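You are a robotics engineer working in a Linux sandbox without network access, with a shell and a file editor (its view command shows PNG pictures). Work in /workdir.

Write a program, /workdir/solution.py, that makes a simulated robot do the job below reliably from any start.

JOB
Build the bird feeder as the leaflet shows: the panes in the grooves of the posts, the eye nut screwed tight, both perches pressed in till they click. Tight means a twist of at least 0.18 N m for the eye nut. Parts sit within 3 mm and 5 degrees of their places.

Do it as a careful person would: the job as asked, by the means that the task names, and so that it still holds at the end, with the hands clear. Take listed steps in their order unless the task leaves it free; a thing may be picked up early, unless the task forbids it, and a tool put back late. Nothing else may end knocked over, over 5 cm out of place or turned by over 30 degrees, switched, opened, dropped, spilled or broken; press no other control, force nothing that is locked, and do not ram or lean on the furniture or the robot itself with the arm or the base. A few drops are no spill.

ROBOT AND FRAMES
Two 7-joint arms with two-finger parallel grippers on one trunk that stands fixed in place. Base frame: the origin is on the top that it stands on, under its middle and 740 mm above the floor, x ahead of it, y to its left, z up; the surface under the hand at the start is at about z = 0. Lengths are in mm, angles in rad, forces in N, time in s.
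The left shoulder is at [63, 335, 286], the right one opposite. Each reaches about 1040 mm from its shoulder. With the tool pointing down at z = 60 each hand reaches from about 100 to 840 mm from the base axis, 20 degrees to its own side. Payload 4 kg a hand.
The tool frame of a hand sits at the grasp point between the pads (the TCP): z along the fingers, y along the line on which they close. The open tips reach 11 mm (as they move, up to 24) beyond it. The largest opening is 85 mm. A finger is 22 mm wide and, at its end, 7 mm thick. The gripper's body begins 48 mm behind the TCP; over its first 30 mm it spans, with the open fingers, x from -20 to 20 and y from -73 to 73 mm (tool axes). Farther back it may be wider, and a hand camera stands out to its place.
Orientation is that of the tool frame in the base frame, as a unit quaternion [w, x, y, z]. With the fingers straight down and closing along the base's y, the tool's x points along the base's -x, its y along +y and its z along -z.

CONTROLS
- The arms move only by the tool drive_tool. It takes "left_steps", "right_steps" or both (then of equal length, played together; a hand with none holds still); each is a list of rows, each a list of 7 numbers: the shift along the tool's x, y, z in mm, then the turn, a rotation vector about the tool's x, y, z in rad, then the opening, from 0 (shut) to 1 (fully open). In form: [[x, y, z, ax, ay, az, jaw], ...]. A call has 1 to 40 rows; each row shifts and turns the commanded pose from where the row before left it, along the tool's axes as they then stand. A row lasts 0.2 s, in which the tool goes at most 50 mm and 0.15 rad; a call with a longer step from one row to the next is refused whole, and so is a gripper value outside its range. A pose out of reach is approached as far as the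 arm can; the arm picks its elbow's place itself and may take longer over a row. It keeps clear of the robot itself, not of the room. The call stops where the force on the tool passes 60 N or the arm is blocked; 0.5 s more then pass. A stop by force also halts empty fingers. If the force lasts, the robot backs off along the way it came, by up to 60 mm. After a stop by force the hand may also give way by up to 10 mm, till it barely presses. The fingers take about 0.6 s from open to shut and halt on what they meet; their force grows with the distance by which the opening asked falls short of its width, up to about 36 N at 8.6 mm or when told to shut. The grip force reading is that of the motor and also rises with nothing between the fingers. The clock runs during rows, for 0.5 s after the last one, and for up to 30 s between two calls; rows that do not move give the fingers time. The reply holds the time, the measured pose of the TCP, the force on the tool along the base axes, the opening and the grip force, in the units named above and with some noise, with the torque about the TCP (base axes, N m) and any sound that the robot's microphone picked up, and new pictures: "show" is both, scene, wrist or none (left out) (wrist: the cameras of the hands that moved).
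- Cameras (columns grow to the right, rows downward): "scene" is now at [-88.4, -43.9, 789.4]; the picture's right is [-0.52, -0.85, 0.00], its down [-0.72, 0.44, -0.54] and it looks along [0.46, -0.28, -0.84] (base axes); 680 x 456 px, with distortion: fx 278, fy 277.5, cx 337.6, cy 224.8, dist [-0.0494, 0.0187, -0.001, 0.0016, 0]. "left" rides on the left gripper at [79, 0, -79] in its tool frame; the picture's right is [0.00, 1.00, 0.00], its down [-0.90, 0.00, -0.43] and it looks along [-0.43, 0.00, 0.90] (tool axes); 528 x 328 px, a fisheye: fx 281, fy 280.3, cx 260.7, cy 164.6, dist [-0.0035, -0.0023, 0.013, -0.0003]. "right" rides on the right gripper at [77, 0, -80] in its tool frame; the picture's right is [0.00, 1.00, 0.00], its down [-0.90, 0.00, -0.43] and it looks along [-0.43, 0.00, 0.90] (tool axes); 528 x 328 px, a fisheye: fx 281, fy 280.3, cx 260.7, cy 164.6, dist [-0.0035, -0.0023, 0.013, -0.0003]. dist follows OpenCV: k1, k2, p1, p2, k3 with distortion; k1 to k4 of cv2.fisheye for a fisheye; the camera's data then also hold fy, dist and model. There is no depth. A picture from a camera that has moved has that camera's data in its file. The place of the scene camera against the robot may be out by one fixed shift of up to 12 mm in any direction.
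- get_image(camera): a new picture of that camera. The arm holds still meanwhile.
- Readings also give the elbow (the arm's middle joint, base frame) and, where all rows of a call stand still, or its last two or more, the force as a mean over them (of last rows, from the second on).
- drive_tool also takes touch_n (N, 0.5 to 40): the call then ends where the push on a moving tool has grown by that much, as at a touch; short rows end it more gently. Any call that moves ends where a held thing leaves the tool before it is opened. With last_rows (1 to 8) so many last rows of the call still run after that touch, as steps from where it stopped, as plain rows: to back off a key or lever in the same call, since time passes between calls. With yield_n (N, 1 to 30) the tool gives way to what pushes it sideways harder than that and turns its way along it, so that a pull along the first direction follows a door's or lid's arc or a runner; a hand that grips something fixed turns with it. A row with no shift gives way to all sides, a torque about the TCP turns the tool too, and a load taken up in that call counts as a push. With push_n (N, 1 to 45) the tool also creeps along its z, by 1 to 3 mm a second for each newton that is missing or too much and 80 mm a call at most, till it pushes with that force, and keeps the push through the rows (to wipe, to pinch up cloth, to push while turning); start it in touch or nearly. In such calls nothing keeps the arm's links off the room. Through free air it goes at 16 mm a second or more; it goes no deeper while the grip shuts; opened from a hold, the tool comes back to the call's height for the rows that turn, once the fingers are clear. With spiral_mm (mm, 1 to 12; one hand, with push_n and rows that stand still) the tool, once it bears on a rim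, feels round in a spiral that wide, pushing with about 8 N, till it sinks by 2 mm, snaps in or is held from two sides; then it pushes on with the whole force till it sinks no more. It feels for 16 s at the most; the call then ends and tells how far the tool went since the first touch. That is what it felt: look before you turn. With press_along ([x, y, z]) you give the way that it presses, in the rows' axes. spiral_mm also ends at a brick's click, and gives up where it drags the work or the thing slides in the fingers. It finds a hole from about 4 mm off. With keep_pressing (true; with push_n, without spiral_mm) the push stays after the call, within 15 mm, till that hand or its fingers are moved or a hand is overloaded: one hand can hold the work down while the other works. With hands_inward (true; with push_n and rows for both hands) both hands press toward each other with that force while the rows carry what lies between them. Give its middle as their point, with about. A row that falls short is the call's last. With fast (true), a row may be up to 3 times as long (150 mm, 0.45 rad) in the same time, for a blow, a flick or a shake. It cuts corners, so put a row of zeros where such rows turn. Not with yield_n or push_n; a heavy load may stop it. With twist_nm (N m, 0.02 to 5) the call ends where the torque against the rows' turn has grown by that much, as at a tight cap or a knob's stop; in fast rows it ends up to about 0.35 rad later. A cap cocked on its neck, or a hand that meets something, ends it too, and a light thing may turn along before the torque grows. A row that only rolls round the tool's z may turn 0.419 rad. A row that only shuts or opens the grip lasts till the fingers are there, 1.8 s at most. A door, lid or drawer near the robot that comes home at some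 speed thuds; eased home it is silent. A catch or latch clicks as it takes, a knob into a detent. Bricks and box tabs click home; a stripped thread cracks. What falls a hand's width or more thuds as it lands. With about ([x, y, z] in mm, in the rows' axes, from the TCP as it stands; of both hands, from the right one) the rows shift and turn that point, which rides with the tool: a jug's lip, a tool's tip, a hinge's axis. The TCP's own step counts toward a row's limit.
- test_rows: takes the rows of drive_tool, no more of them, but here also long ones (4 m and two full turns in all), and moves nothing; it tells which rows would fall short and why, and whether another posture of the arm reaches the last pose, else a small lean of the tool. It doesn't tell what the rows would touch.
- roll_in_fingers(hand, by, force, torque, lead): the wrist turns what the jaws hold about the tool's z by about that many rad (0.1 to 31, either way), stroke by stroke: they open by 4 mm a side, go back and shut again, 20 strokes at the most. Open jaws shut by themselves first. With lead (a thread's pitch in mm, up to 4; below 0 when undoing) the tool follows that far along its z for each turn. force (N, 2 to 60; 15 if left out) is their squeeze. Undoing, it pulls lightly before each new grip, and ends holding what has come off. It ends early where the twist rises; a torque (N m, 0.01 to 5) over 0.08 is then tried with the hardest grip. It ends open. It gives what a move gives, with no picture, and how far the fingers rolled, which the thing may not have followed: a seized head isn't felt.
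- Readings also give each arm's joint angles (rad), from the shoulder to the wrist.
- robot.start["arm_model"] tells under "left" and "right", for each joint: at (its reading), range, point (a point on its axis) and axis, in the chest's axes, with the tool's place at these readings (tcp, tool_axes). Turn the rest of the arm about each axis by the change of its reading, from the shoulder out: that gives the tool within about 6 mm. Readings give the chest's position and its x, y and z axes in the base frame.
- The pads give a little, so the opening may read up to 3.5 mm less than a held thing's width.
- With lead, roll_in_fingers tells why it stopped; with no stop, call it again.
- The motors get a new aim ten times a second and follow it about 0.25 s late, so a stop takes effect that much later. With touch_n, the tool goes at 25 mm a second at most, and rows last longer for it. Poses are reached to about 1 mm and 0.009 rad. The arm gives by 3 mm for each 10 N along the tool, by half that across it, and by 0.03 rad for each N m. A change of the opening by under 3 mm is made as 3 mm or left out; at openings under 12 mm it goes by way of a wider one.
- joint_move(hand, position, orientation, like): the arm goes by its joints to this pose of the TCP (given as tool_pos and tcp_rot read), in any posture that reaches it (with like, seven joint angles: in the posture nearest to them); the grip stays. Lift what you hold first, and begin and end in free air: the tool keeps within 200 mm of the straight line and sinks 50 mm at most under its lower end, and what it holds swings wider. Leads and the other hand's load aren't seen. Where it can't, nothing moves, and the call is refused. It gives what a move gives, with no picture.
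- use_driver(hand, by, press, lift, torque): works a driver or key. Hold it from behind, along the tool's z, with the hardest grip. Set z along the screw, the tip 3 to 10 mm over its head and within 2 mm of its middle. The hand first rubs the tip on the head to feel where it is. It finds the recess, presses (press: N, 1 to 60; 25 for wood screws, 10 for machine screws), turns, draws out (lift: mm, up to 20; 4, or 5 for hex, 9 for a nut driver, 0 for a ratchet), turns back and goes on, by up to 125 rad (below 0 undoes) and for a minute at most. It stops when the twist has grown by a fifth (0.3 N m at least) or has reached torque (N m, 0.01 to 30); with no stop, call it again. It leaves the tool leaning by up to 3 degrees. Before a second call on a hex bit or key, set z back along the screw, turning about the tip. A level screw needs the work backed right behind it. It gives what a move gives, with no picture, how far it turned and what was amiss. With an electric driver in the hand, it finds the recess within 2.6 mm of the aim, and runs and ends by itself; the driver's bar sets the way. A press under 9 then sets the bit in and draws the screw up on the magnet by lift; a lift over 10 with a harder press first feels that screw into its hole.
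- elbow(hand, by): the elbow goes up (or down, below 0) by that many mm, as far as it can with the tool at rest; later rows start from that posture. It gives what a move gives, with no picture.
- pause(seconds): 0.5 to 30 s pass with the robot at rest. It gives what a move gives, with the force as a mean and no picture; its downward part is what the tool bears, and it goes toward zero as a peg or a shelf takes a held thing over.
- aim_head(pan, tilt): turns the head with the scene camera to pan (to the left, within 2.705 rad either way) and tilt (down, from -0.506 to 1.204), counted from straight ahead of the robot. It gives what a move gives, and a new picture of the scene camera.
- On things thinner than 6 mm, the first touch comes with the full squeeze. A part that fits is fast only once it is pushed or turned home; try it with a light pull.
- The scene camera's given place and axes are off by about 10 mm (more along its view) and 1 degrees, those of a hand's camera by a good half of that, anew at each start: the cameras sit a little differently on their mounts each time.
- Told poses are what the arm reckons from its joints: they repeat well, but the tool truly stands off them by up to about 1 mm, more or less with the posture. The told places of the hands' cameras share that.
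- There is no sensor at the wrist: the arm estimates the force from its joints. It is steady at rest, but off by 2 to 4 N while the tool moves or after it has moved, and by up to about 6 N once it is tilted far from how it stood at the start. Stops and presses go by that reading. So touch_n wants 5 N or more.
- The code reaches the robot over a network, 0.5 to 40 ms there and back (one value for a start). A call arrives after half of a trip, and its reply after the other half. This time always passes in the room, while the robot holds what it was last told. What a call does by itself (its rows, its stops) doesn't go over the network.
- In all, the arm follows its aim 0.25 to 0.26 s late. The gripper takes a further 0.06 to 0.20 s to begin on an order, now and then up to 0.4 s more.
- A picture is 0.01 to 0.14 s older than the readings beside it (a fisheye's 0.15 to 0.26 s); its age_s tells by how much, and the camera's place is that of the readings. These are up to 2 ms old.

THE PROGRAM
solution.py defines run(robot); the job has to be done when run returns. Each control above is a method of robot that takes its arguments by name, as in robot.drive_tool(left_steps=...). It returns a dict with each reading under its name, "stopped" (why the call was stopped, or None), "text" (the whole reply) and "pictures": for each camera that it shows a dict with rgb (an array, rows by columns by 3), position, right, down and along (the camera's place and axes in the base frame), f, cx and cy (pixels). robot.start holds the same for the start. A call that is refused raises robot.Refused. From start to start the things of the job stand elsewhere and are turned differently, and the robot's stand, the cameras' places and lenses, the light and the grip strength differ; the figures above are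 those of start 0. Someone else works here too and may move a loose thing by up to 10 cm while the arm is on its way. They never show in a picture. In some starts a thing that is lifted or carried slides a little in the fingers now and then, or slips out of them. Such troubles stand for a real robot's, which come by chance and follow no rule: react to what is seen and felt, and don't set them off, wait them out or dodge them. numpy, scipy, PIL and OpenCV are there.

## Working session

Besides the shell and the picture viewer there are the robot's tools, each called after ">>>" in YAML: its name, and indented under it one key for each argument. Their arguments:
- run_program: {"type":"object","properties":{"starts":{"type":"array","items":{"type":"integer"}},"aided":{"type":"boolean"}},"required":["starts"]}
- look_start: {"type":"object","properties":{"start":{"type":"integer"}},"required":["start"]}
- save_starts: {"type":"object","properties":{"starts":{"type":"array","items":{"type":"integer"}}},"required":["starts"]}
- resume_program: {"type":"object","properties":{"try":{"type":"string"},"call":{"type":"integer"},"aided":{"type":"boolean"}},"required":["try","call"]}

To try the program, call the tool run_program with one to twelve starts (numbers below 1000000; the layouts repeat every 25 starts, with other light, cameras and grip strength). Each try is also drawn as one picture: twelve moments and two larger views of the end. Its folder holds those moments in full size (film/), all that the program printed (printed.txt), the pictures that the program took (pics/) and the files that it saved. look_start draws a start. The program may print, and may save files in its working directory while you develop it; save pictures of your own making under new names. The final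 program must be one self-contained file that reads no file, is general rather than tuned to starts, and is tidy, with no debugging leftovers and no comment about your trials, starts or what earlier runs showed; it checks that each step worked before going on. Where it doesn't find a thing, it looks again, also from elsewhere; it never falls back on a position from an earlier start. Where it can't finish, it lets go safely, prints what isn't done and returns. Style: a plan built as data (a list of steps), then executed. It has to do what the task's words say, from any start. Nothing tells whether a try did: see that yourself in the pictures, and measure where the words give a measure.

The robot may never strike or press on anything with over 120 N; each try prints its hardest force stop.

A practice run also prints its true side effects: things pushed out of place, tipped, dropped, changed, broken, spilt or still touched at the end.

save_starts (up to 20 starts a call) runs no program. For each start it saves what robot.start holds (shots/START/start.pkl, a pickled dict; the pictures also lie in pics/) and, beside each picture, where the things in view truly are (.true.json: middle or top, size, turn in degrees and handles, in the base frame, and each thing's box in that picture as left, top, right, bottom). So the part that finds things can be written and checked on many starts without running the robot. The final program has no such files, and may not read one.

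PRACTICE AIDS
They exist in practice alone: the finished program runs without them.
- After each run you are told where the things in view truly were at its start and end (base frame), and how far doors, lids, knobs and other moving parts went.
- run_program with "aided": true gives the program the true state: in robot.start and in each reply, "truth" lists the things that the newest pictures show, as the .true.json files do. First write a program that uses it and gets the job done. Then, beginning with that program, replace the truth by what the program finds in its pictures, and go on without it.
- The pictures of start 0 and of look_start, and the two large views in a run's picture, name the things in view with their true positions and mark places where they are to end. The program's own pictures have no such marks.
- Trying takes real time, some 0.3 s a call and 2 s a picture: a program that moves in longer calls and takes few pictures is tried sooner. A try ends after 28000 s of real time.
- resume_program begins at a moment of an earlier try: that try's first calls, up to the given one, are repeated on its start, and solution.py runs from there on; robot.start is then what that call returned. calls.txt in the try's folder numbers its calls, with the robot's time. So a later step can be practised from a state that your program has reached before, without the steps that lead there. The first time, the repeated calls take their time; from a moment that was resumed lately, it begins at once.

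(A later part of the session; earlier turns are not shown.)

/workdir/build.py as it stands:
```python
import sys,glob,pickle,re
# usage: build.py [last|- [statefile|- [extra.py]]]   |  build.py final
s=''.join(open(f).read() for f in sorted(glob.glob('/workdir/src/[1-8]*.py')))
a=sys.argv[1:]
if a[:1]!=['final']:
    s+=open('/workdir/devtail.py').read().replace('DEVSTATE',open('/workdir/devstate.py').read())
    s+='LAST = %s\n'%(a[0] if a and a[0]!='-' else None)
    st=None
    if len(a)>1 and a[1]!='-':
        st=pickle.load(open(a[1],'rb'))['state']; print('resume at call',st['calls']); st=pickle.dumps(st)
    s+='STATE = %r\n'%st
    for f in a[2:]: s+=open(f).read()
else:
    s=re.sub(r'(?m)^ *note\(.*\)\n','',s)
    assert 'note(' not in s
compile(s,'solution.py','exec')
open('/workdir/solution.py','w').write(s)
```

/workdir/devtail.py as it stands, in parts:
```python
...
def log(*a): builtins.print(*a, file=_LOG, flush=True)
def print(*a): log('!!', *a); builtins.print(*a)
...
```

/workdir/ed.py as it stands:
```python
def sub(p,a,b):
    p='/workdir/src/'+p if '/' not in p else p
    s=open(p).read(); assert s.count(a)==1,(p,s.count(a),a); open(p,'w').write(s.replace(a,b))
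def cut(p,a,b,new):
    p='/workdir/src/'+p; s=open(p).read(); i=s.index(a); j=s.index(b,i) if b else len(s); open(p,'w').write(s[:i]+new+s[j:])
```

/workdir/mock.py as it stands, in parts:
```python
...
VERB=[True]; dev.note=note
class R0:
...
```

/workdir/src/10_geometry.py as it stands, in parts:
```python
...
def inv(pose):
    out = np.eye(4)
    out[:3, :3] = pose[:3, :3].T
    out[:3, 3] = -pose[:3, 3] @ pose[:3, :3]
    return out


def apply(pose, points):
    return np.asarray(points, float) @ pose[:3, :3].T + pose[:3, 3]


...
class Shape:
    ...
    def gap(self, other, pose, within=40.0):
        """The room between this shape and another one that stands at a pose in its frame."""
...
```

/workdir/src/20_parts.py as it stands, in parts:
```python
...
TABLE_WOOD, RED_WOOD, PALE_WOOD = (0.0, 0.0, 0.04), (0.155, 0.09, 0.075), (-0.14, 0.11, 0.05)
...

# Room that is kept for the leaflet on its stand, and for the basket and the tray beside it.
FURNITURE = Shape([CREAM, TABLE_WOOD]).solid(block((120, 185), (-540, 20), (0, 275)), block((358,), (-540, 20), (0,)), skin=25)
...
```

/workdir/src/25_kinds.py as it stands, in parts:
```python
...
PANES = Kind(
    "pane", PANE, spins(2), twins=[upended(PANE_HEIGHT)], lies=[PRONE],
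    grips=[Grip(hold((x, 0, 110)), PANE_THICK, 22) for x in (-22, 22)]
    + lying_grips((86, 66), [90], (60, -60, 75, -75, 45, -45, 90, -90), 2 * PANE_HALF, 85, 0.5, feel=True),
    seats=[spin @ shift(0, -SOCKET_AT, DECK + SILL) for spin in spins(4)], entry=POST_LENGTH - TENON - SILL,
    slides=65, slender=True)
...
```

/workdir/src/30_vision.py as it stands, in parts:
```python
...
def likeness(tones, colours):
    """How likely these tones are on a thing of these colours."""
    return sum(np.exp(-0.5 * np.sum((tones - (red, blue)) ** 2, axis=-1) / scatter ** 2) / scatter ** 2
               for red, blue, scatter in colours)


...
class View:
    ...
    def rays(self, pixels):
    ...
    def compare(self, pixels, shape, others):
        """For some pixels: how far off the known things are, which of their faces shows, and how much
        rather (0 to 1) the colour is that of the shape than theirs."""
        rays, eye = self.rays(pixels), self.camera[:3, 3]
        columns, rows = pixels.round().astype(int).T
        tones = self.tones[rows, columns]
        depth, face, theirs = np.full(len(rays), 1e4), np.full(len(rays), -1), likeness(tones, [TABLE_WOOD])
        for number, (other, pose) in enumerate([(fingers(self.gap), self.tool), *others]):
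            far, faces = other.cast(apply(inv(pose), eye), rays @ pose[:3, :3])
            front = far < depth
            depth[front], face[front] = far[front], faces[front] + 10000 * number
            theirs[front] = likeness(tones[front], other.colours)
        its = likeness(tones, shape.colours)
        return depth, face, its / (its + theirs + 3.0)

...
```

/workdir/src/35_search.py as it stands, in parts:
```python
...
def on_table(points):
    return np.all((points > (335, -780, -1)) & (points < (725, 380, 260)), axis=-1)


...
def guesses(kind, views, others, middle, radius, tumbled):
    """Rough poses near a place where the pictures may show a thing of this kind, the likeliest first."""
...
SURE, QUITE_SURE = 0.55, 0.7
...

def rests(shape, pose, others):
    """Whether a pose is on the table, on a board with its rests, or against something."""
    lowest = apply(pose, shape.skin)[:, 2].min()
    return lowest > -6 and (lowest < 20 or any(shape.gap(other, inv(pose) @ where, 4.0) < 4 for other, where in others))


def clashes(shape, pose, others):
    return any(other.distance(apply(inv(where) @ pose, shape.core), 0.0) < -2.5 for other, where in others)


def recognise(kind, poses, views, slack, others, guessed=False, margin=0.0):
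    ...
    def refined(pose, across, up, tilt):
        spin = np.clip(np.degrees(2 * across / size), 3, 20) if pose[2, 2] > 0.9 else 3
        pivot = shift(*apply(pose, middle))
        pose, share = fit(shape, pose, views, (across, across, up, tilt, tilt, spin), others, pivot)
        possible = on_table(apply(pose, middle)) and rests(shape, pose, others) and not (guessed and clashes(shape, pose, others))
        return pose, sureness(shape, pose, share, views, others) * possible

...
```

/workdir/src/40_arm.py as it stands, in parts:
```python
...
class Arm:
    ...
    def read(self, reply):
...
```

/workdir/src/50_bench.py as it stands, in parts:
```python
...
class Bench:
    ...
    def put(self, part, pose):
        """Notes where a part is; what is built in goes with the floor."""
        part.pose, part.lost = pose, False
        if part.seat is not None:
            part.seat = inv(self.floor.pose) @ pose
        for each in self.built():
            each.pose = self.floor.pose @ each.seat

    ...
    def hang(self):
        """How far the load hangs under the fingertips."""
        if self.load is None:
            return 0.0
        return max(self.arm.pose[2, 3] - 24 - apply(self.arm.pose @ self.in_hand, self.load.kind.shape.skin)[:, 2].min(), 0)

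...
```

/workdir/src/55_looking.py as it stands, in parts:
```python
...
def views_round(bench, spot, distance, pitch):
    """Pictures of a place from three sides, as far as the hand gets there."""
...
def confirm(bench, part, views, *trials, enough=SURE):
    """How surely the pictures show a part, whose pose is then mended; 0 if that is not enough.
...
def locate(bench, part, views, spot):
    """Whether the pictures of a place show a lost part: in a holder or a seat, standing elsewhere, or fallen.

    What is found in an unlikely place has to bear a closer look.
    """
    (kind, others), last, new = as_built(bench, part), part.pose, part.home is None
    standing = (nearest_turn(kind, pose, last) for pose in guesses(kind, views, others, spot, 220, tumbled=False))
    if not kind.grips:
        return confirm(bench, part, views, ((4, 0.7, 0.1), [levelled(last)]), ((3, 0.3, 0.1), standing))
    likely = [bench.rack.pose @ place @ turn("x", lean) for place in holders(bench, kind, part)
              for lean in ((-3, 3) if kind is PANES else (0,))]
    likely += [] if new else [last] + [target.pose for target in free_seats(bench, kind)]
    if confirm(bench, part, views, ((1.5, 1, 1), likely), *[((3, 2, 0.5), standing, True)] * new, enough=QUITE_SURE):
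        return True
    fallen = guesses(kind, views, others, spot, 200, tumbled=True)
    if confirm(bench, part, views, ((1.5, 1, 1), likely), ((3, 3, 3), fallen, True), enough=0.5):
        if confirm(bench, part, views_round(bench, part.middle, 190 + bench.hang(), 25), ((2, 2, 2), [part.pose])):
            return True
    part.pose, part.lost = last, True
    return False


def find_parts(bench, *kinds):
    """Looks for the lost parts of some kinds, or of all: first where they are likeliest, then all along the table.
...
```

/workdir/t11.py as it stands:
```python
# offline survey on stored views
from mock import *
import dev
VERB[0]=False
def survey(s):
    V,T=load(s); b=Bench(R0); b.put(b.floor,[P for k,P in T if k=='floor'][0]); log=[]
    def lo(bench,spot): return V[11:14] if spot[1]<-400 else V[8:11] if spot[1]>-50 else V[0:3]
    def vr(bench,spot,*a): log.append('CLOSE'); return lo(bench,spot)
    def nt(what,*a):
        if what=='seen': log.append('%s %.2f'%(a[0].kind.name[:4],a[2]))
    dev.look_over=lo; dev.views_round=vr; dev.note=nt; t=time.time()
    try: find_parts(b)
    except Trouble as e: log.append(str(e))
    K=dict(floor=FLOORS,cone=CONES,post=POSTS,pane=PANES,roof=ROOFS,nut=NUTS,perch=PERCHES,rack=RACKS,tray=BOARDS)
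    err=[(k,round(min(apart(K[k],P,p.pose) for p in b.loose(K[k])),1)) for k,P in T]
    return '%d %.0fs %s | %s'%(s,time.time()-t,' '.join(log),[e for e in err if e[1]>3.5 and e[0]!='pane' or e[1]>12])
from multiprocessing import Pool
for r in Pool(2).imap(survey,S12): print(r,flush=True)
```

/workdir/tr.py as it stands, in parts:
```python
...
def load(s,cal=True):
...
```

```bash
cd /workdir && cat mock.py | head -60; cat > t12.py <<'E'
from mock import *
import dev,sys
VERB[0]=False
def survey(s):
    V,T=load(s); b=Bench(R0); b.put(b.floor,[P for k,P in T if k=='floor'][0]); log=[]
    def lo(bench,spot): return V[11:14] if spot[1]<-400 else V[8:11] if spot[1]>-50 else V[0:3]
    def vr(bench,spot,*a): log.append('CLOSE'); return lo(bench,spot)
    def nt(what,*a):
        if what=='seen' and a[0].kind is PANES: log.append('%s %.2f %s %s'%(a[0].kind.name[:4],a[2],a[1][:3,3].round(1),a[1][:3,2].round(2)))
    dev.look_over=lo; dev.views_round=vr; dev.note=nt; t=time.time()
    try: find_parts(b,PANES)
    except Trouble as e: log.append(str(e))
    return '%d\n%s\n%s'%(s,'\n'.join(log),[(P[:3,3].round(1),P[:3,2].round(2)) for k,P in T if k=='pane'])
from multiprocessing import Pool
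for r in Pool(2).imap(survey,[7,13]): print(r,flush=True)
E
python3 build.py; OMP_NUM_THREADS=1 python3 t12.py
```

```text
from tr import *
DEV=dict(calls=0,n=0,step=0)
exec(open('/workdir/devstate.py').read())
import dev
def note(what,*a):
    if VERB[0]: print('  ',what,*[ps(x) if getattr(x,'shape',0)==(4,4) else x if not isinstance(x,(Part,list)) else '' for x in a])
VERB=[True]; dev.note=note
class R0:
    start=ld('/workdir/shots/0/start.pkl')
def bench_of(d):
    b=Bench(R0); restore(b,d['state']); return b
def truth_bench(s):
    V,T=load(s); b=Bench(R0); K=dict(floor=FLOORS,cone=CONES,post=POSTS,pane=PANES,roof=ROOFS,nut=NUTS,perch=PERCHES,rack=RACKS,tray=BOARDS)
    for k,P in T:
        p=[p for p in b.parts if p.kind is K[k] and p.lost][0]; p.pose=p.home=P; p.lost=False
    b.helper.pose=b.helper.aim=PARKED; b.arm.pose=b.arm.aim=V[13].tool
    return b
def go(b,T):
    t=time.time(); r=b.route(T,14.0); m=14
    if r is None: r=b.route(T,6.0); m=6
    lifts=None if r is None else (round(r[0][2,3]-b.arm.aim[2,3]) if len(r)>1 else 0,len(r))
    b.arm.pose=b.arm.aim=T; return '%s m%d %.1fs'%(lifts,m,time.time()-t)
def simulate(b,kind,part=None):
    parts=[part] if part else sorted(b.loose(kind),key=lambda p:np.linalg.norm(p.middle-b.floor.middle)); t=time.time()
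    part,c=next(((p,c) for ts in (True,False) for p in parts for c in [choose_grip(b,p,ts)] if c),(None,None)); t=time.time()-t
    if c is None: return 'NO GRIP'
    g,P,tg=c; part.pose=P; b.arm.opening=b.arm.gap=g.opening; o=[go(b,backed_off(P@g.pose))]
    b.load,b.grip,b.in_hand,b.target=part,g,inv(g.pose),tg; b.arm.gap=g.width; b.arm.pose=b.arm.aim=raised(P@g.pose,30)
    o.append(go(b,raised(mouth_of(b),HOVER)@g.pose)); b.load=None; part.pose=tg.pose
    if tg.base is b.floor: part.seat=tg.place
    b.arm.gap=g.opening; b.arm.pose=b.arm.aim=backed_off(raised(tg.pose,tg.short)@g.pose,35)
    return 'g%d %.1fs %s x%.0f short %d %s'%(([*kind.grips,*kind.spare_grips]).index(g),t,'seat' if tg.base is b.floor else 'HOME',tg.pose[0,3],tg.short,' '.join(o))
if __name__=='__main__':
    VERB[0]=len(sys.argv)==2
    for s in ([int(a) for a in sys.argv[1:]] or S12):
        b=truth_bench(s); print('start',s)
        for kind in [CONES]+[POSTS]*4+[PANES]*4+[ROOFS,NUTS,PERCHES,PERCHES]:
            b.helper.pose=looking(b.floor.pose[:3,3]+(0,0,120),330,-52,74) if kind.slender else PARKED
            r=simulate(b,kind)
            if VERB[0] or 'None' in r or 'NO' in r or 'HOME' in r or 'm6' in r: print(kind.name,r)
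7
pane 0.78 [ 530.6 -452.     6.5] [ 0.03 -0.    1.  ]
pane 0.74 [ 429.8 -454.4    9.6] [ 0.04 -0.    1.  ]
pane 0.85 [ 530.8 -576.5    9.2] [ 0.03 -0.    1.  ]
pane 0.79 [ 430.4 -577.    -5.2] [ 0.03 -0.    1.  ]
CLOSE
[(array([ 429.4, -453. ,    8.1]), array([ 0.05, -0.  ,  1.  ])), (array([ 429.4, -577. ,    8.1]), array([ 0.05, -0.  ,  1.  ])), (array([ 529.4, -453. ,    8.1]), array([ 0.05, -0.  ,  1.  ])), (array([ 529.4, -577. ,    8.1]), array([ 0.05, -0.  ,  1.  ]))]
13
pane 0.88 [ 431.  -453.7   10.3] [0.03 0.01 1.  ]
pane 0.80 [ 531.7 -453.6    7.4] [0.03 0.   1.  ]
pane 0.85 [ 531.7 -578.     8.3] [ 0.02 -0.    1.  ]
pane 1.00 [ 430.3 -578.3    9.7] [0.04 0.   1.  ]
CLOSE
CLOSE
[(array([ 429.4, -453. ,    8.1]), array([ 0.05, -0.  ,  1.  ])), (array([ 429.4, -577. ,    8.1]), array([ 0.05, -0.  ,  1.  ])), (array([ 529.4, -453. ,    8.1]), array([ 0.05, -0.  ,  1.  ])), (array([ 529.4, -577. ,    8.1]), array([ 0.05, -0.  ,  1.  ]))]
```

```bash
cd /workdir && sed -i 's/find_parts(b,PANES)/find_parts(b)/' t12.py && OMP_NUM_THREADS=1 python3 t12.py
```

```text
7
pane 0.88 [ 430.1 -576.9    7.8] [ 0.04 -0.    1.  ]
pane 0.80 [ 529.  -577.1    6.5] [0.06 0.01 1.  ]
pane 0.70 [ 530.2 -451.7    6.2] [ 0.04 -0.01  1.  ]
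pane 0.75 [ 704.7 -434.7  108.7] [ 0.14 -0.81 -0.56]
CLOSE
pane 0.75 [ 704.5 -434.8  108.7] [ 0.14 -0.82 -0.56]
pane 0.70 [ 530.2 -451.7    6.2] [ 0.04 -0.01  1.  ]
pane 0.71 [ 530.2 -451.5    6. ] [ 0.04 -0.01  1.  ]
CLOSE
pane 0.69 [ 530.1 -451.6    5.9] [ 0.04 -0.01  1.  ]
[(array([ 429.4, -453. ,    8.1]), array([ 0.05, -0.  ,  1.  ])), (array([ 429.4, -577. ,    8.1]), array([ 0.05, -0.  ,  1.  ])), (array([ 529.4, -453. ,    8.1]), array([ 0.05, -0.  ,  1.  ])), (array([ 529.4, -577. ,    8.1]), array([ 0.05, -0.  ,  1.  ]))]
13
pane 0.93 [ 430.3 -578.3    8.3] [0.04 0.   1.  ]
pane 0.80 [ 529.8 -578.5    5.6] [0.06 0.   1.  ]
pane 0.70 [ 429.8 -455.7    4.4] [0.05 0.03 1.  ]
pane 0.58 [ 530.6 -456.4    7.2] [0.05 0.01 1.  ]
pane 0.65 [ 724.8 -365.    17.6] [-0.19 -0.5   0.85]
CLOSE
pane 0.77 [ 725.1 -367.    17. ] [-0.19 -0.46  0.87]
[(array([ 429.4, -453. ,    8.1]), array([ 0.05, -0.  ,  1.  ])), (array([ 429.4, -577. ,    8.1]), array([ 0.05, -0.  ,  1.  ])), (array([ 529.4, -453. ,    8.1]), array([ 0.05, -0.  ,  1.  ])), (array([ 529.4, -577. ,    8.1]), array([ 0.05, -0.  ,  1.  ]))]
```

```bash
cd /workdir && cat > e1.py <<'E'
from ed import *
sub('src/30_vision.py','''        depth, face, theirs = np.full(len(rays), 1e4), np.full(len(rays), -1), likeness(tones, [TABLE_WOOD])
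''','''        depth, face, its = np.full(len(rays), 1e4), np.full(len(rays), -1), likeness(tones, shape.colours)
        past_table = eye[0] - eye[2] * rays[:, 0] / rays[:, 2].clip(None, -1e-3) > TABLE_EDGE
        theirs = likeness(tones, [TABLE_WOOD]) + its * past_table
''')
sub('src/30_vision.py','''        its = likeness(tones, shape.colours)
        return depth''','''        return depth''')
sub('src/35_search.py','(725, 380, 260)','(TABLE_EDGE, 380, 260)')
sub('src/20_parts.py','''# Room that is kept''','''TABLE_EDGE = 725.0

# Room that is kept''')
cut('src/35_search.py','def rests(','def clashes(','''def rests(kind, pose, others):
    """Whether a pose is on the table, on a board with its rests, or against something. Slender things need a prop to stand."""
    heights = apply(pose, kind.shape.skin)[:, 2]
    lies = (heights.mean() if kind.slender else heights.min()) < 20
    return heights.min() > -6 and (lies or any(kind.shape.gap(other, inv(pose) @ where, 4.0) < 4 for other, where in others))


''')
sub('src/35_search.py','rests(shape, pose, others) and','rests(kind, pose, others) and')
cut('src/55_looking.py','''    if confirm(bench, part, views, ((1.5, 1, 1), likely), *[''','''    part.pose, part.lost = last, True
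    return False''','''    likely = [((1.5, 1, 1), likely)] + [((3, 2, 0.5), standing, True)] * new
    fallen = [((3, 3, 3), guesses(kind, views, others, spot, 200, tumbled=True), True)]
    for trials in (likely, fallen):
        sure = confirm(bench, part, views, *trials, enough=0.5)
        if sure >= QUITE_SURE and trials is likely:
            return True
        if sure and confirm(bench, part, views_round(bench, part.middle, 190 + bench.hang(), 25), ((2, 2, 2), [part.pose])):
            return True
''')
sub('src/55_looking.py','What is found in an unlikely place has','What is found faintly or in an unlikely place has')
E
cat ed.py; python3 e1.py; sed -n '/^def locate/,/^def find_parts/p' src/55_looking.py; python3 build.py; OMP_NUM_THREADS=1 python3 t11.py
```

```text
def sub(p,a,b):
    p='/workdir/src/'+p if '/' not in p else p
    s=open(p).read(); assert s.count(a)==1,(p,s.count(a),a); open(p,'w').write(s.replace(a,b))
def cut(p,a,b,new):
    p='/workdir/src/'+p; s=open(p).read(); i=s.index(a); j=s.index(b,i) if b else len(s); open(p,'w').write(s[:i]+new+s[j:])
def locate(bench, part, views, spot):
    """Whether the pictures of a place show a lost part: in a holder or a seat, standing elsewhere, or fallen.

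    What is found in an unlikely place has to bear a closer look.
    """
    (kind, others), last, new = as_built(bench, part), part.pose, part.home is None
    standing = (nearest_turn(kind, pose, last) for pose in guesses(kind, views, others, spot, 220, tumbled=False))
    if not kind.grips:
        return confirm(bench, part, views, ((4, 0.7, 0.1), [levelled(last)]), ((3, 0.3, 0.1), standing))
    likely = [bench.rack.pose @ place @ turn("x", lean) for place in holders(bench, kind, part)
              for lean in ((-3, 3) if kind is PANES else (0,))]
    likely += [] if new else [last] + [target.pose for target in free_seats(bench, kind)]
    if confirm(bench, part, views, ((1.5, 1, 1), likely), *[((3, 2, 0.5), standing, True)] * new, enough=QUITE_SURE):
        return True
    fallen = guesses(kind, views, others, spot, 200, tumbled=True)
    if confirm(bench, part, views, ((1.5, 1, 1), likely), ((3, 3, 3), fallen, True), enough=0.5):
        if confirm(bench, part, views_round(bench, part.middle, 190 + bench.hang(), 25), ((2, 2, 2), [part.pose])):
            return True
    part.pose, part.lost = last, True
    return False


def find_parts(bench, *kinds):
3 11s boar 0.79 post 0.88 post 0.86 post 0.77 post 0.85 pane 0.81 pane 0.78 pane 0.78 pane 0.74 roof 0.84 seed 0.88 eye  0.86 plai 0.99 perc 0.75 perc 0.73 | [('cone', np.float64(3.9))]
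4 12s boar 0.80 post 0.97 post 0.94 post 0.83 post 0.93 pane 0.98 pane 0.91 pane 0.92 pane 0.87 roof 0.88 seed 0.91 eye  0.88 plai 0.99 perc 0.91 perc 0.87 | []
5 11s boar 0.76 post 0.94 post 0.82 post 0.91 post 0.93 pane 0.91 pane 0.87 pane 0.80 pane 0.79 roof 0.82 seed 0.93 eye  0.84 plai 1.00 perc 0.82 perc 0.79 | []
6 18s boar 0.72 post 0.89 post 0.95 post 0.90 post 0.97 pane 0.83 pane 0.82 pane 0.73 pane 0.65 pane 0.65 CLOSE pane 0.63 roof 0.91 seed 0.94 eye  0.86 plai 1.00 perc 0.79 perc 0.78 | [('cone', np.float64(5.0)), ('post', np.float64(19.9))]
7 23s boar 0.69 post 0.92 post 0.83 post 0.88 post 0.86 pane 0.89 pane 0.81 pane 0.70 pane 0.70 CLOSE pane 0.70 pane 0.70 pane 0.70 CLOSE pane 0.68 roof 0.83 seed 0.87 eye  0.78 plai 0.99 perc 0.78 perc 0.85 | [('cone', np.float64(4.2))]
8 12s boar 0.81 post 0.93 post 0.94 post 0.80 post 0.92 pane 0.90 pane 0.89 pane 0.88 pane 0.95 roof 0.81 seed 0.90 eye  0.88 plai 0.99 perc 0.87 perc 0.82 | []
10 10s boar 0.79 post 0.96 post 0.83 post 0.92 post 0.94 pane 0.86 pane 0.88 pane 0.88 pane 0.81 roof 0.76 seed 0.92 eye  0.84 plai 0.98 perc 0.81 perc 0.79 | []
13 16s boar 0.72 post 0.98 post 0.91 post 0.79 post 0.93 pane 0.93 pane 0.80 pane 0.70 pane 0.67 pane 0.79 CLOSE pane 0.72 roof 0.88 seed 0.94 eye  0.89 plai 1.00 perc 0.79 perc 0.88 | [('pane', np.float64(99.9))]
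17 22s boar 0.73 post 0.87 post 0.90 post 0.73 post 0.90 pane 0.87 pane 0.78 pane 0.68 pane 0.74 CLOSE pane 0.73 pane 0.68 pane 0.68 CLOSE pane 0.65 roof 0.85 seed 0.91 eye  0.83 plai 0.96 perc 0.81 perc 0.86 | []
20 11s boar 0.78 post 0.94 post 0.93 post 0.81 post 0.93 pane 0.91 pane 0.82 pane 0.85 pane 0.81 roof 0.89 seed 0.95 eye  0.83 plai 1.00 perc 0.79 perc 0.82 | []
22 11s boar 0.75 post 0.95 post 0.92 post 0.77 post 0.90 pane 0.87 pane 0.87 pane 0.75 pane 0.76 roof 0.81 seed 0.90 eye  0.81 plai 0.98 perc 0.87 perc 0.87 | []
24 11s boar 0.74 post 0.90 post 0.93 post 0.80 post 0.90 pane 0.95 pane 0.90 pane 0.78 pane 0.79 roof 0.88 seed 0.95 eye  0.82 plai 1.00 perc 0.81 perc 0.84 | [('cone', np.float64(3.7))]Traceback (most recent call last):
  File "/workdir/e1.py", line 13, in <module>
    cut('src/35_search.py','def rests(','def clashes(','''def rests(kind, pose, others):
    ~~~^^^^^^^^^^^^^^^^^^^^^^^^^^^^^^^^^^^^^^^^^^^^^^^^^^^^^^^^^^^^^^^^^^^^^^^^^^^^^^^^^
        """Whether a pose is on the table, on a board with its rests, or against something. Slender things need a prop to stand."""
        ^^^^^^^^^^^^^^^^^^^^^^^^^^^^^^^^^^^^^^^^^^^^^^^^^^^^^^^^^^^^^^^^^^^^^^^^^^^^^^^^^^^^^^^^^^^^^^^^^^^^^^^^^^^^^^^^^^^^^^^^^^^
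    ...<4 lines>...
    
    
    ''')
    ^^^^
  File "/workdir/ed.py", line 5, in cut
    p='/workdir/src/'+p; s=open(p).read(); i=s.index(a); j=s.index(b,i) if b else len(s); open(p,'w').write(s[:i]+new+s[j:])
                           ~~~~^^^
FileNotFoundError: [Errno 2] No such file or directory: '/workdir/src/src/35_search.py'
```

```bash
cd /workdir && python3 - <<'E'
s=open('e1.py').read()
i=s.index("cut('src/35_search.py'")
s="from ed import *\n"+s[i:].replace("cut('src/","cut('")
exec(s)
E
sed -n '/^def locate/,/^def find_parts/p' src/55_looking.py; python3 build.py; OMP_NUM_THREADS=1 python3 t11.py
```

```text
def locate(bench, part, views, spot):
    """Whether the pictures of a place show a lost part: in a holder or a seat, standing elsewhere, or fallen.

    What is found faintly or in an unlikely place has to bear a closer look.
    """
    (kind, others), last, new = as_built(bench, part), part.pose, part.home is None
    standing = (nearest_turn(kind, pose, last) for pose in guesses(kind, views, others, spot, 220, tumbled=False))
    if not kind.grips:
        return confirm(bench, part, views, ((4, 0.7, 0.1), [levelled(last)]), ((3, 0.3, 0.1), standing))
    likely = [bench.rack.pose @ place @ turn("x", lean) for place in holders(bench, kind, part)
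              for lean in ((-3, 3) if kind is PANES else (0,))]
    likely += [] if new else [last] + [target.pose for target in free_seats(bench, kind)]
    likely = [((1.5, 1, 1), likely)] + [((3, 2, 0.5), standing, True)] * new
    fallen = [((3, 3, 3), guesses(kind, views, others, spot, 200, tumbled=True), True)]
    for trials in (likely, fallen):
        sure = confirm(bench, part, views, *trials, enough=0.5)
        if sure >= QUITE_SURE and trials is likely:
            return True
        if sure and confirm(bench, part, views_round(bench, part.middle, 190 + bench.hang(), 25), ((2, 2, 2), [part.pose])):
            return True
    part.pose, part.lost = last, True
    return False


def find_parts(bench, *kinds):
3 11s boar 0.79 post 0.88 post 0.86 post 0.77 post 0.85 pane 0.81 pane 0.78 pane 0.78 pane 0.74 roof 0.84 seed 0.88 eye  0.86 plai 0.99 perc 0.75 perc 0.73 | [('cone', np.float64(3.9))]
4 13s boar 0.80 post 0.97 post 0.94 post 0.83 post 0.93 pane 0.98 pane 0.91 pane 0.92 pane 0.87 roof 0.88 seed 0.91 eye  0.88 plai 0.99 perc 0.91 perc 0.87 | []
5 10s boar 0.76 post 0.94 post 0.82 post 0.91 post 0.93 pane 0.91 pane 0.87 pane 0.80 pane 0.79 roof 0.82 seed 0.93 eye  0.84 plai 1.00 perc 0.82 perc 0.79 | []
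6 13s boar 0.72 post 0.89 post 0.95 post 0.90 post 0.97 pane 0.83 pane 0.82 pane 0.73 pane 0.65 CLOSE pane 0.63 roof 0.91 seed 0.93 eye  0.86 plai 1.00 perc 0.80 perc 0.79 | [('post', np.float64(19.9))]
7 15s boar 0.69 post 0.92 post 0.83 post 0.88 post 0.86 pane 0.89 pane 0.81 pane 0.70 CLOSE pane 0.68 pane 0.68 CLOSE pane 0.66 roof 0.83 seed 0.86 eye  0.78 plai 0.99 perc 0.76 perc 0.83 | [('cone', np.float64(4.1))]
8 10s boar 0.81 post 0.93 post 0.94 post 0.80 post 0.92 pane 0.91 pane 0.89 pane 0.87 pane 0.94 roof 0.81 seed 0.91 eye  0.87 plai 0.99 perc 0.86 perc 0.83 | []
10 9s boar 0.79 post 0.96 post 0.83 post 0.92 post 0.94 pane 0.86 pane 0.88 pane 0.88 pane 0.81 roof 0.76 seed 0.92 eye  0.85 plai 0.98 perc 0.82 perc 0.80 | [('cone', np.float64(4.5))]
13 10s boar 0.72 post 0.98 post 0.91 post 0.79 post 0.93 pane 0.93 pane 0.80 pane 0.70 pane 0.71 roof 0.88 seed 0.94 eye  0.89 plai 1.00 perc 0.81 perc 0.88 | [('perch', np.float64(5.0))]
17 13s boar 0.73 post 0.87 post 0.90 post 0.73 post 0.90 pane 0.87 pane 0.78 pane 0.68 CLOSE pane 0.65 pane 0.68 CLOSE pane 0.72 roof 0.85 seed 0.92 eye  0.82 plai 0.96 perc 0.81 perc 0.85 | []
20 10s boar 0.79 post 0.94 post 0.93 post 0.81 post 0.93 pane 0.91 pane 0.85 pane 0.82 pane 0.81 roof 0.89 seed 0.95 eye  0.83 plai 1.00 perc 0.77 perc 0.80 | []
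22 10s boar 0.75 post 0.95 post 0.92 post 0.77 post 0.90 pane 0.87 pane 0.87 pane 0.75 pane 0.76 roof 0.81 seed 0.90 eye  0.83 plai 0.99 perc 0.87 perc 0.85 | []
24 10s boar 0.74 post 0.90 post 0.93 post 0.80 post 0.90 pane 0.95 pane 0.90 pane 0.78 pane 0.79 roof 0.88 seed 0.95 eye  0.82 plai 1.00 perc 0.84 perc 0.84 | [('perch', np.float64(5.0))]
```

>>> run_program:
  starts: [3,7]
  aided: true

```text
start 3: the program ran to its end; ended at 778 s after 348 calls; force stops 0; side effects: none; picture: runs/019_start3/film.png
truly, at the start (base frame, mm): bird feeder floor middle [510.0, -196.0, 101.0], turned 95.0 degrees; seed cone middle [626.0, -39.0, 28.0], turned 82.0 degrees; grooved post middle [624.0, -606.0, 76.0], turned 87.0 degrees; feeder pane middle [430.0, -436.0, 58.0], turned 87.0 degrees; grooved post middle [627.0, -541.0, 76.0], turned 87.0 degrees; feeder pane middle [423.0, -560.0, 58.0], turned 87.0 degrees; grooved post middle [631.0, -476.0, 76.0], turned 177.0 degrees; feeder pane middle [530.0, -441.0, 58.0], turned 87.0 degrees; grooved post middle [634.0, -411.0, 76.0], turned -3.0 degrees; feeder pane middle [523.0, -565.0, 58.0], turned 87.0 degrees; feeder roof middle [480.0, 112.0, 42.0], turned 82.0 degrees; eye nut middle [491.0, -31.0, 27.0], turned 82.0 degrees; round perch middle [611.0, 99.0, 21.0], turned 82.0 degrees; round perch middle [660.0, 92.0, 21.0], turned 82.0 degrees; cream parts board middle [524.0, -503.0, 13.0], turned 87.0 degrees; leaflet middle [248.0, -297.0, 133.0], turned 89.0 degrees
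truly, at the end (base frame, mm): bird feeder floor middle [509.0, -196.0, 101.0], turned 89.0 degrees; seed cone middle [509.0, -196.0, 38.0], turned 34.0 degrees; grooved post middle [463.0, -242.0, 67.0], turned -1.0 degrees; feeder pane middle [555.0, -196.0, 80.0], turned -91.0 degrees; grooved post middle [555.0, -243.0, 67.0], turned 90.0 degrees; feeder pane middle [508.0, -243.0, 80.0], turned 179.0 degrees; grooved post middle [556.0, -151.0, 67.0], turned 180.0 degrees; feeder pane middle [509.0, -151.0, 80.0], turned 180.0 degrees; grooved post middle [463.0, -150.0, 67.0], turned -91.0 degrees; feeder pane middle [463.0, -196.0, 80.0], turned 90.0 degrees; feeder roof middle [509.0, -197.0, 161.0], turned 90.0 degrees; eye nut middle [509.0, -196.0, 214.0], turned 24.0 degrees; round perch middle [617.0, -198.0, 27.0], turned 89.0 degrees; round perch middle [401.0, -195.0, 27.0], turned -91.0 degrees; leaflet middle [248.0, -297.0, 133.0], turned 89.0 degrees; scrap tray middle [280.0, 315.0, 23.0], turned 90.0 degrees
The eye nut took a twist of 0.52 N m.
lay perch 2 in its notches: the perch is not where it was seen
lay perch 2 in its notches: the perch is not where it was seen
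END after call 347 cpu 66

start 7: the program ran to its end; ended at 822 s after 434 calls; force stops 0; side effects: none; picture: runs/019_start7/film.png
truly, at the start (base frame, mm): bird feeder floor middle [549.0, -228.0, 101.0], turned 95.0 degrees; seed cone middle [636.0, -3.0, 28.0], turned 87.0 degrees; grooved post middle [635.0, -613.0, 76.0], turned 90.0 degrees; feeder pane middle [432.0, -453.0, 58.0], turned 90.0 degrees; grooved post middle [635.0, -548.0, 76.0], turned 90.0 degrees; feeder pane middle [432.0, -577.0, 58.0], turned 90.0 degrees; grooved post middle [635.0, -482.0, 76.0], turned 180.0 degrees; feeder pane middle [532.0, -453.0, 58.0], turned 90.0 degrees; grooved post middle [635.0, -418.0, 76.0], turned 0.0 degrees; feeder pane middle [532.0, -577.0, 58.0], turned 90.0 degrees; feeder roof middle [478.0, 135.0, 42.0], turned 87.0 degrees; eye nut middle [501.0, -7.0, 27.0], turned 87.0 degrees; round perch middle [609.0, 134.0, 21.0], turned 87.0 degrees; round perch middle [659.0, 131.0, 21.0], turned 87.0 degrees; cream parts board middle [530.0, -515.0, 13.0], turned 90.0 degrees; teal t-shirt middle [264.0, -745.0, 44.0], its own corners (two of the hem, then the upper outer ends) [[257.0, -748.0, 33.0], [251.0, -743.0, 7.0], [325.0, -756.0, 6.0], [181.0, -777.0, 6.0]], the middle of its top edge [262.0, -804.0, 7.0], 15% lying open
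truly, at the end (base frame, mm): bird feeder floor middle [549.0, -229.0, 101.0], turned 95.0 degrees; seed cone middle [549.0, -228.0, 38.0], turned -47.0 degrees; grooved post middle [507.0, -279.0, 68.0], turned 5.0 degrees; feeder pane middle [504.0, -233.0, 80.0], turned -85.0 degrees; grooved post middle [599.0, -270.0, 68.0], turned 96.0 degrees; feeder pane middle [595.0, -224.0, 80.0], turned -85.0 degrees; grooved post middle [591.0, -179.0, 68.0], turned -176.0 degrees; feeder pane middle [545.0, -183.0, 80.0], turned -174.0 degrees; grooved post middle [499.0, -187.0, 68.0], turned -84.0 degrees; feeder pane middle [553.0, -275.0, 80.0], turned -175.0 degrees; feeder roof middle [478.0, 135.0, 42.0], turned 87.0 degrees; eye nut middle [501.0, -7.0, 27.0], turned 87.0 degrees; round perch middle [609.0, 134.0, 21.0], turned 87.0 degrees; round perch middle [659.0, 131.0, 21.0], turned 87.0 degrees; leaflet middle [248.0, -219.0, 133.0], turned 91.0 degrees; scrap tray middle [280.0, 315.0, 23.0], turned 90.0 degrees
slide pane 4 into its grooves: the pane does not go in
slide pane 4 into its grooves: the pane does not go in
set the roof on: the floor is not where it was
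set the roof on: the floor is not where it was
set the roof on: the floor is not where it was
set the roof on: the floor is not where it was
set the roof on: the floor is not where it was
set the roof on: the floor is not where it was
GAVE UP at 12 set the roof on
```

```bash
cd /workdir && sed -n '/^STEP 14/,$p' runs/019_start3/log.txt | grep -v stroke | cut -c1-190; grep stroke runs/019_start3/log.txt | tail -8
```

```text
STEP 14 screw the eye nut tight after call 224 t 435.0 cpu 30
      [256 t554] stopped in row 12 (right hand): the torque grew by the amount asked; the commanded pose is now the measured one
      [277 t613] stopped in row 2 (right hand): the torque grew by the amount asked; the commanded pose is now the measured one
!! The eye nut took a twist of 0.52 N m.
   seen floor v[63] 0.71 moved [-2.68 -1.82 -0.15] [-0.1  0.1 -5.8] -> [ 509.09 -196.86    0.1 ] [-0.  -0.   0.2]
   seen eye nut v[63] 0.66 moved [-0.77 -0.41 -0.25] [-0.1  0.  -1.9] -> [ 508.23 -197.63  192.1 ] [  -0.     0.1 -164.9]
   inspected 0.66 [-0.26  1.15 -5.   -0.07  0.08 74.5 ]
STEP 15 lay perch 1 in its notches after call 290 t 625.9 cpu 30
   grip 1.95 [603.98  52.9   39.5 ] [180.  -41.6  81.9] [ 626.68 -243.28   43.38] [-142.2  -35.4   66. ] 6.0
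   seen perch v[64] 0.93 moved [ 0.66 -0.11 -0.07] [ 0.  -0.1  0.2] -> [610.34  98.6   20.36] [ -0.   -0.4 -97.9]
   gripped 10.0 [-0.56  0.08 -0.23]
   seen floor v[65] 0.90 moved [ 0.12 -0.04  0.01] [ 0.2 -0.  -1. ] -> [ 509.21 -196.9     0.11] [ 0.2 -0.  -0.8]
   held perch v[65] 1.00 moved [ 0.17 -0.34  0.03] [-0.  -0.1  0.2] -> [ 617.37 -196.84   54.18] [-29.8   0.  -89.4] 9.8 9.7
   entered False 8.0 [0.7 2.4 0.9]
   lowered 8.0 [0.7 2.4 0.9]
   seen floor v[66] 0.73 moved [-0.26 -0.2  -0.39] [-0.2 -0.   0.6] -> [ 508.95 -197.1    -0.27] [-0.  -0.1 -0.3]
   seen perch v[66] 0.87 moved [ 1.58  0.9  -1.39] [ 0.   0.2 -0.1] -> [ 617.   -199.14   25.18] [-29.9   0.1 -90.5]
   inspected 0.87 [ 1.58  0.9  -1.39  0.    0.22 -0.14]
STEP 16 press perch 1 in after call 305 t 663.4 cpu 42
   press 4.9 [ 616.68 -245.55   54.98] [-179.9   55.   -90.2]
   touch [-0.08 -0.05 -0.48] [-1.1  0.7  1.2]
      [309 t676] heard: snap
   pressed 15 [ 0.22  0.75 -1.28] [-2.2 -0.2 13.9]
   seen floor v[67] 0.70 moved [ 0.06 -0.21  0.57] [-0.   0.   0.2] -> [ 509.   -197.31    0.29] [-0.1 -0.  -0. ]
   seen perch v[67] 0.68 moved [-1.39  0.15 -0.18] [ 0.   0.3 -0.5] -> [ 617.13 -197.51   25.44] [-30.    0.1 -90.9]
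   inspected 0.68 [ 0.19  1.05 -1.56  0.    0.54 -0.68]
STEP 17 lay perch 2 in its notches after call 312 t 681.4 cpu 43
   grip 1.84 [659.18  48.18  40.26] [ 155.    52.2 -118.3] [ 401.01 -153.31   47.46] [180.   55.1  90. ] 6.0
!! lay perch 2 in its notches: the perch is not where it was seen
   seen plain board v[68, 69, 70] 1.00 moved [ 0.28  0.06 -0.2 ] [-0.  0. -0.] -> [534.35  63.81   0.22] [ 0.1  0.1 -7.9]
   seen perch v[68, 69, 70] 0.75 moved [-0.03 -0.17 -0.1 ] [-0.   0.1  0. ] -> [660.28  92.28  20.47] [15.   0.2 82. ]
   grip 2.31 [659.35  48.16  40.19] [ 155.1   52.1 -118.2] [ 401.01 -153.31   47.46] [180.   55.1  90. ] 6.0
!! lay perch 2 in its notches: the perch is not where it was seen
   seen plain board v[71, 72, 73] 1.00 moved [ 0.02 -0.05 -0.06] [-0.  0.  0.] -> [534.37  63.75   0.16] [ 0.1  0.1 -7.8]
   seen perch v[71, 72, 73] 0.80 moved [-0.33 -0.13  0.03] [-0.   0.1  0.1] -> [660.36  91.94  20.47] [15.   0.3 82.1]
   grip 2.57 [659.52  47.84  40.24] [ 155.1   52.  -118.1] [ 401.01 -153.31   47.46] [180.   55.1  90. ] 6.0
   seen perch v[74] 0.92 moved [1.1  0.57 0.17] [-0.   0.5  0.2] -> [660.01  93.09  20.77] [15.   0.7 82.4]
   gripped 10.0 [-0.37 -0.03 -0.15]
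   seen floor v[75] 0.84 moved [ 0.08  1.38 -0.47] [ 0.   0.1 -0.4] -> [ 509.09 -195.92   -0.18] [-0.   0.  -0.4]
   held perch v[75] 0.64 moved [-0.29 -0.02  0.07] [ 0.  -0.5 -0.4] -> [ 400.87 -196.84   52.7 ] [  0.1  -0.5 -90.1] 3.2 2.9
   entered False 5.62 [1.  2.2 0.9]
   lowered 5.62 [1.  2.2 0.9]
   seen floor v[76] 0.70 moved [-0.28  0.03  0.34] [0.2 0.  0.1] -> [ 508.81 -195.89    0.16] [ 0.2  0.1 -0.3]
   seen perch v[76] 0.93 moved [-1.41 -0.18 -0.96] [ 0.   0.1 -0.4] -> [ 400.67 -193.98   26.32] [ -0.1   0.3 -90.7]
   inspected 0.93 [-1.41 -0.18 -0.96  0.    0.12 -0.39]
STEP 18 press perch 2 in after call 341 t 764.0 cpu 65
   press 4.9 [ 401.13 -147.48   55.55] [-179.9   54.8   89.8]
      [344 t772] heard: snap
   touch [ 0.37 -1.72 -0.95] [0.2 1.3 2.6]
   seen floor v[77] 0.75 moved [-0.12 -0.32  0.23] [-0.1  0.   0.2] -> [ 508.69 -196.21    0.39] [ 0.1  0.1 -0.1]
   seen perch v[77] 0.94 moved [ 0.46 -0.01 -0.11] [ 0.   0.1 -0.1] -> [ 400.54 -195.18   26.5 ] [ -0.1   0.3 -90.6]
   inspected 0.94 [-0.95 -0.19 -1.06  0.    0.18 -0.53]
!! END after call 347 cpu 66
   stroke False 243.85 0.22 [-2.26 -1.23 -8.9 ] [-3.2  1.  12.5] 5.5
   stroke False 238.0 0.27 [-2.06 -1.33 -8.9 ] [-4.4  1.1 15.1] 5.5
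   stroke False 232.31 0.2 [-2.06 -1.33 -9.  ] [-4.4  0.7 13.2] 5.5
   stroke False 226.16 0.5 [-1.96 -1.43 -9.1 ] [-3.4  0.3 15.3] 6.0
   stroke False 220.5 0.3 [-1.96 -1.73 -9.  ] [-2.6  0.6 14.8] 6.0
   stroke False 214.44 0.28 [-1.96 -1.73 -9.1 ] [-3.2  1.4 13.7] 6.0
   stroke False 208.49 0.52 [-1.86 -1.73 -9.1 ] [-3.1 -1.6 14. ] 6.0
   stroke False 202.73 0.44 [-1.86 -1.83 -9.2 ] [-0.9 -1.7 16.3] 6.0
```

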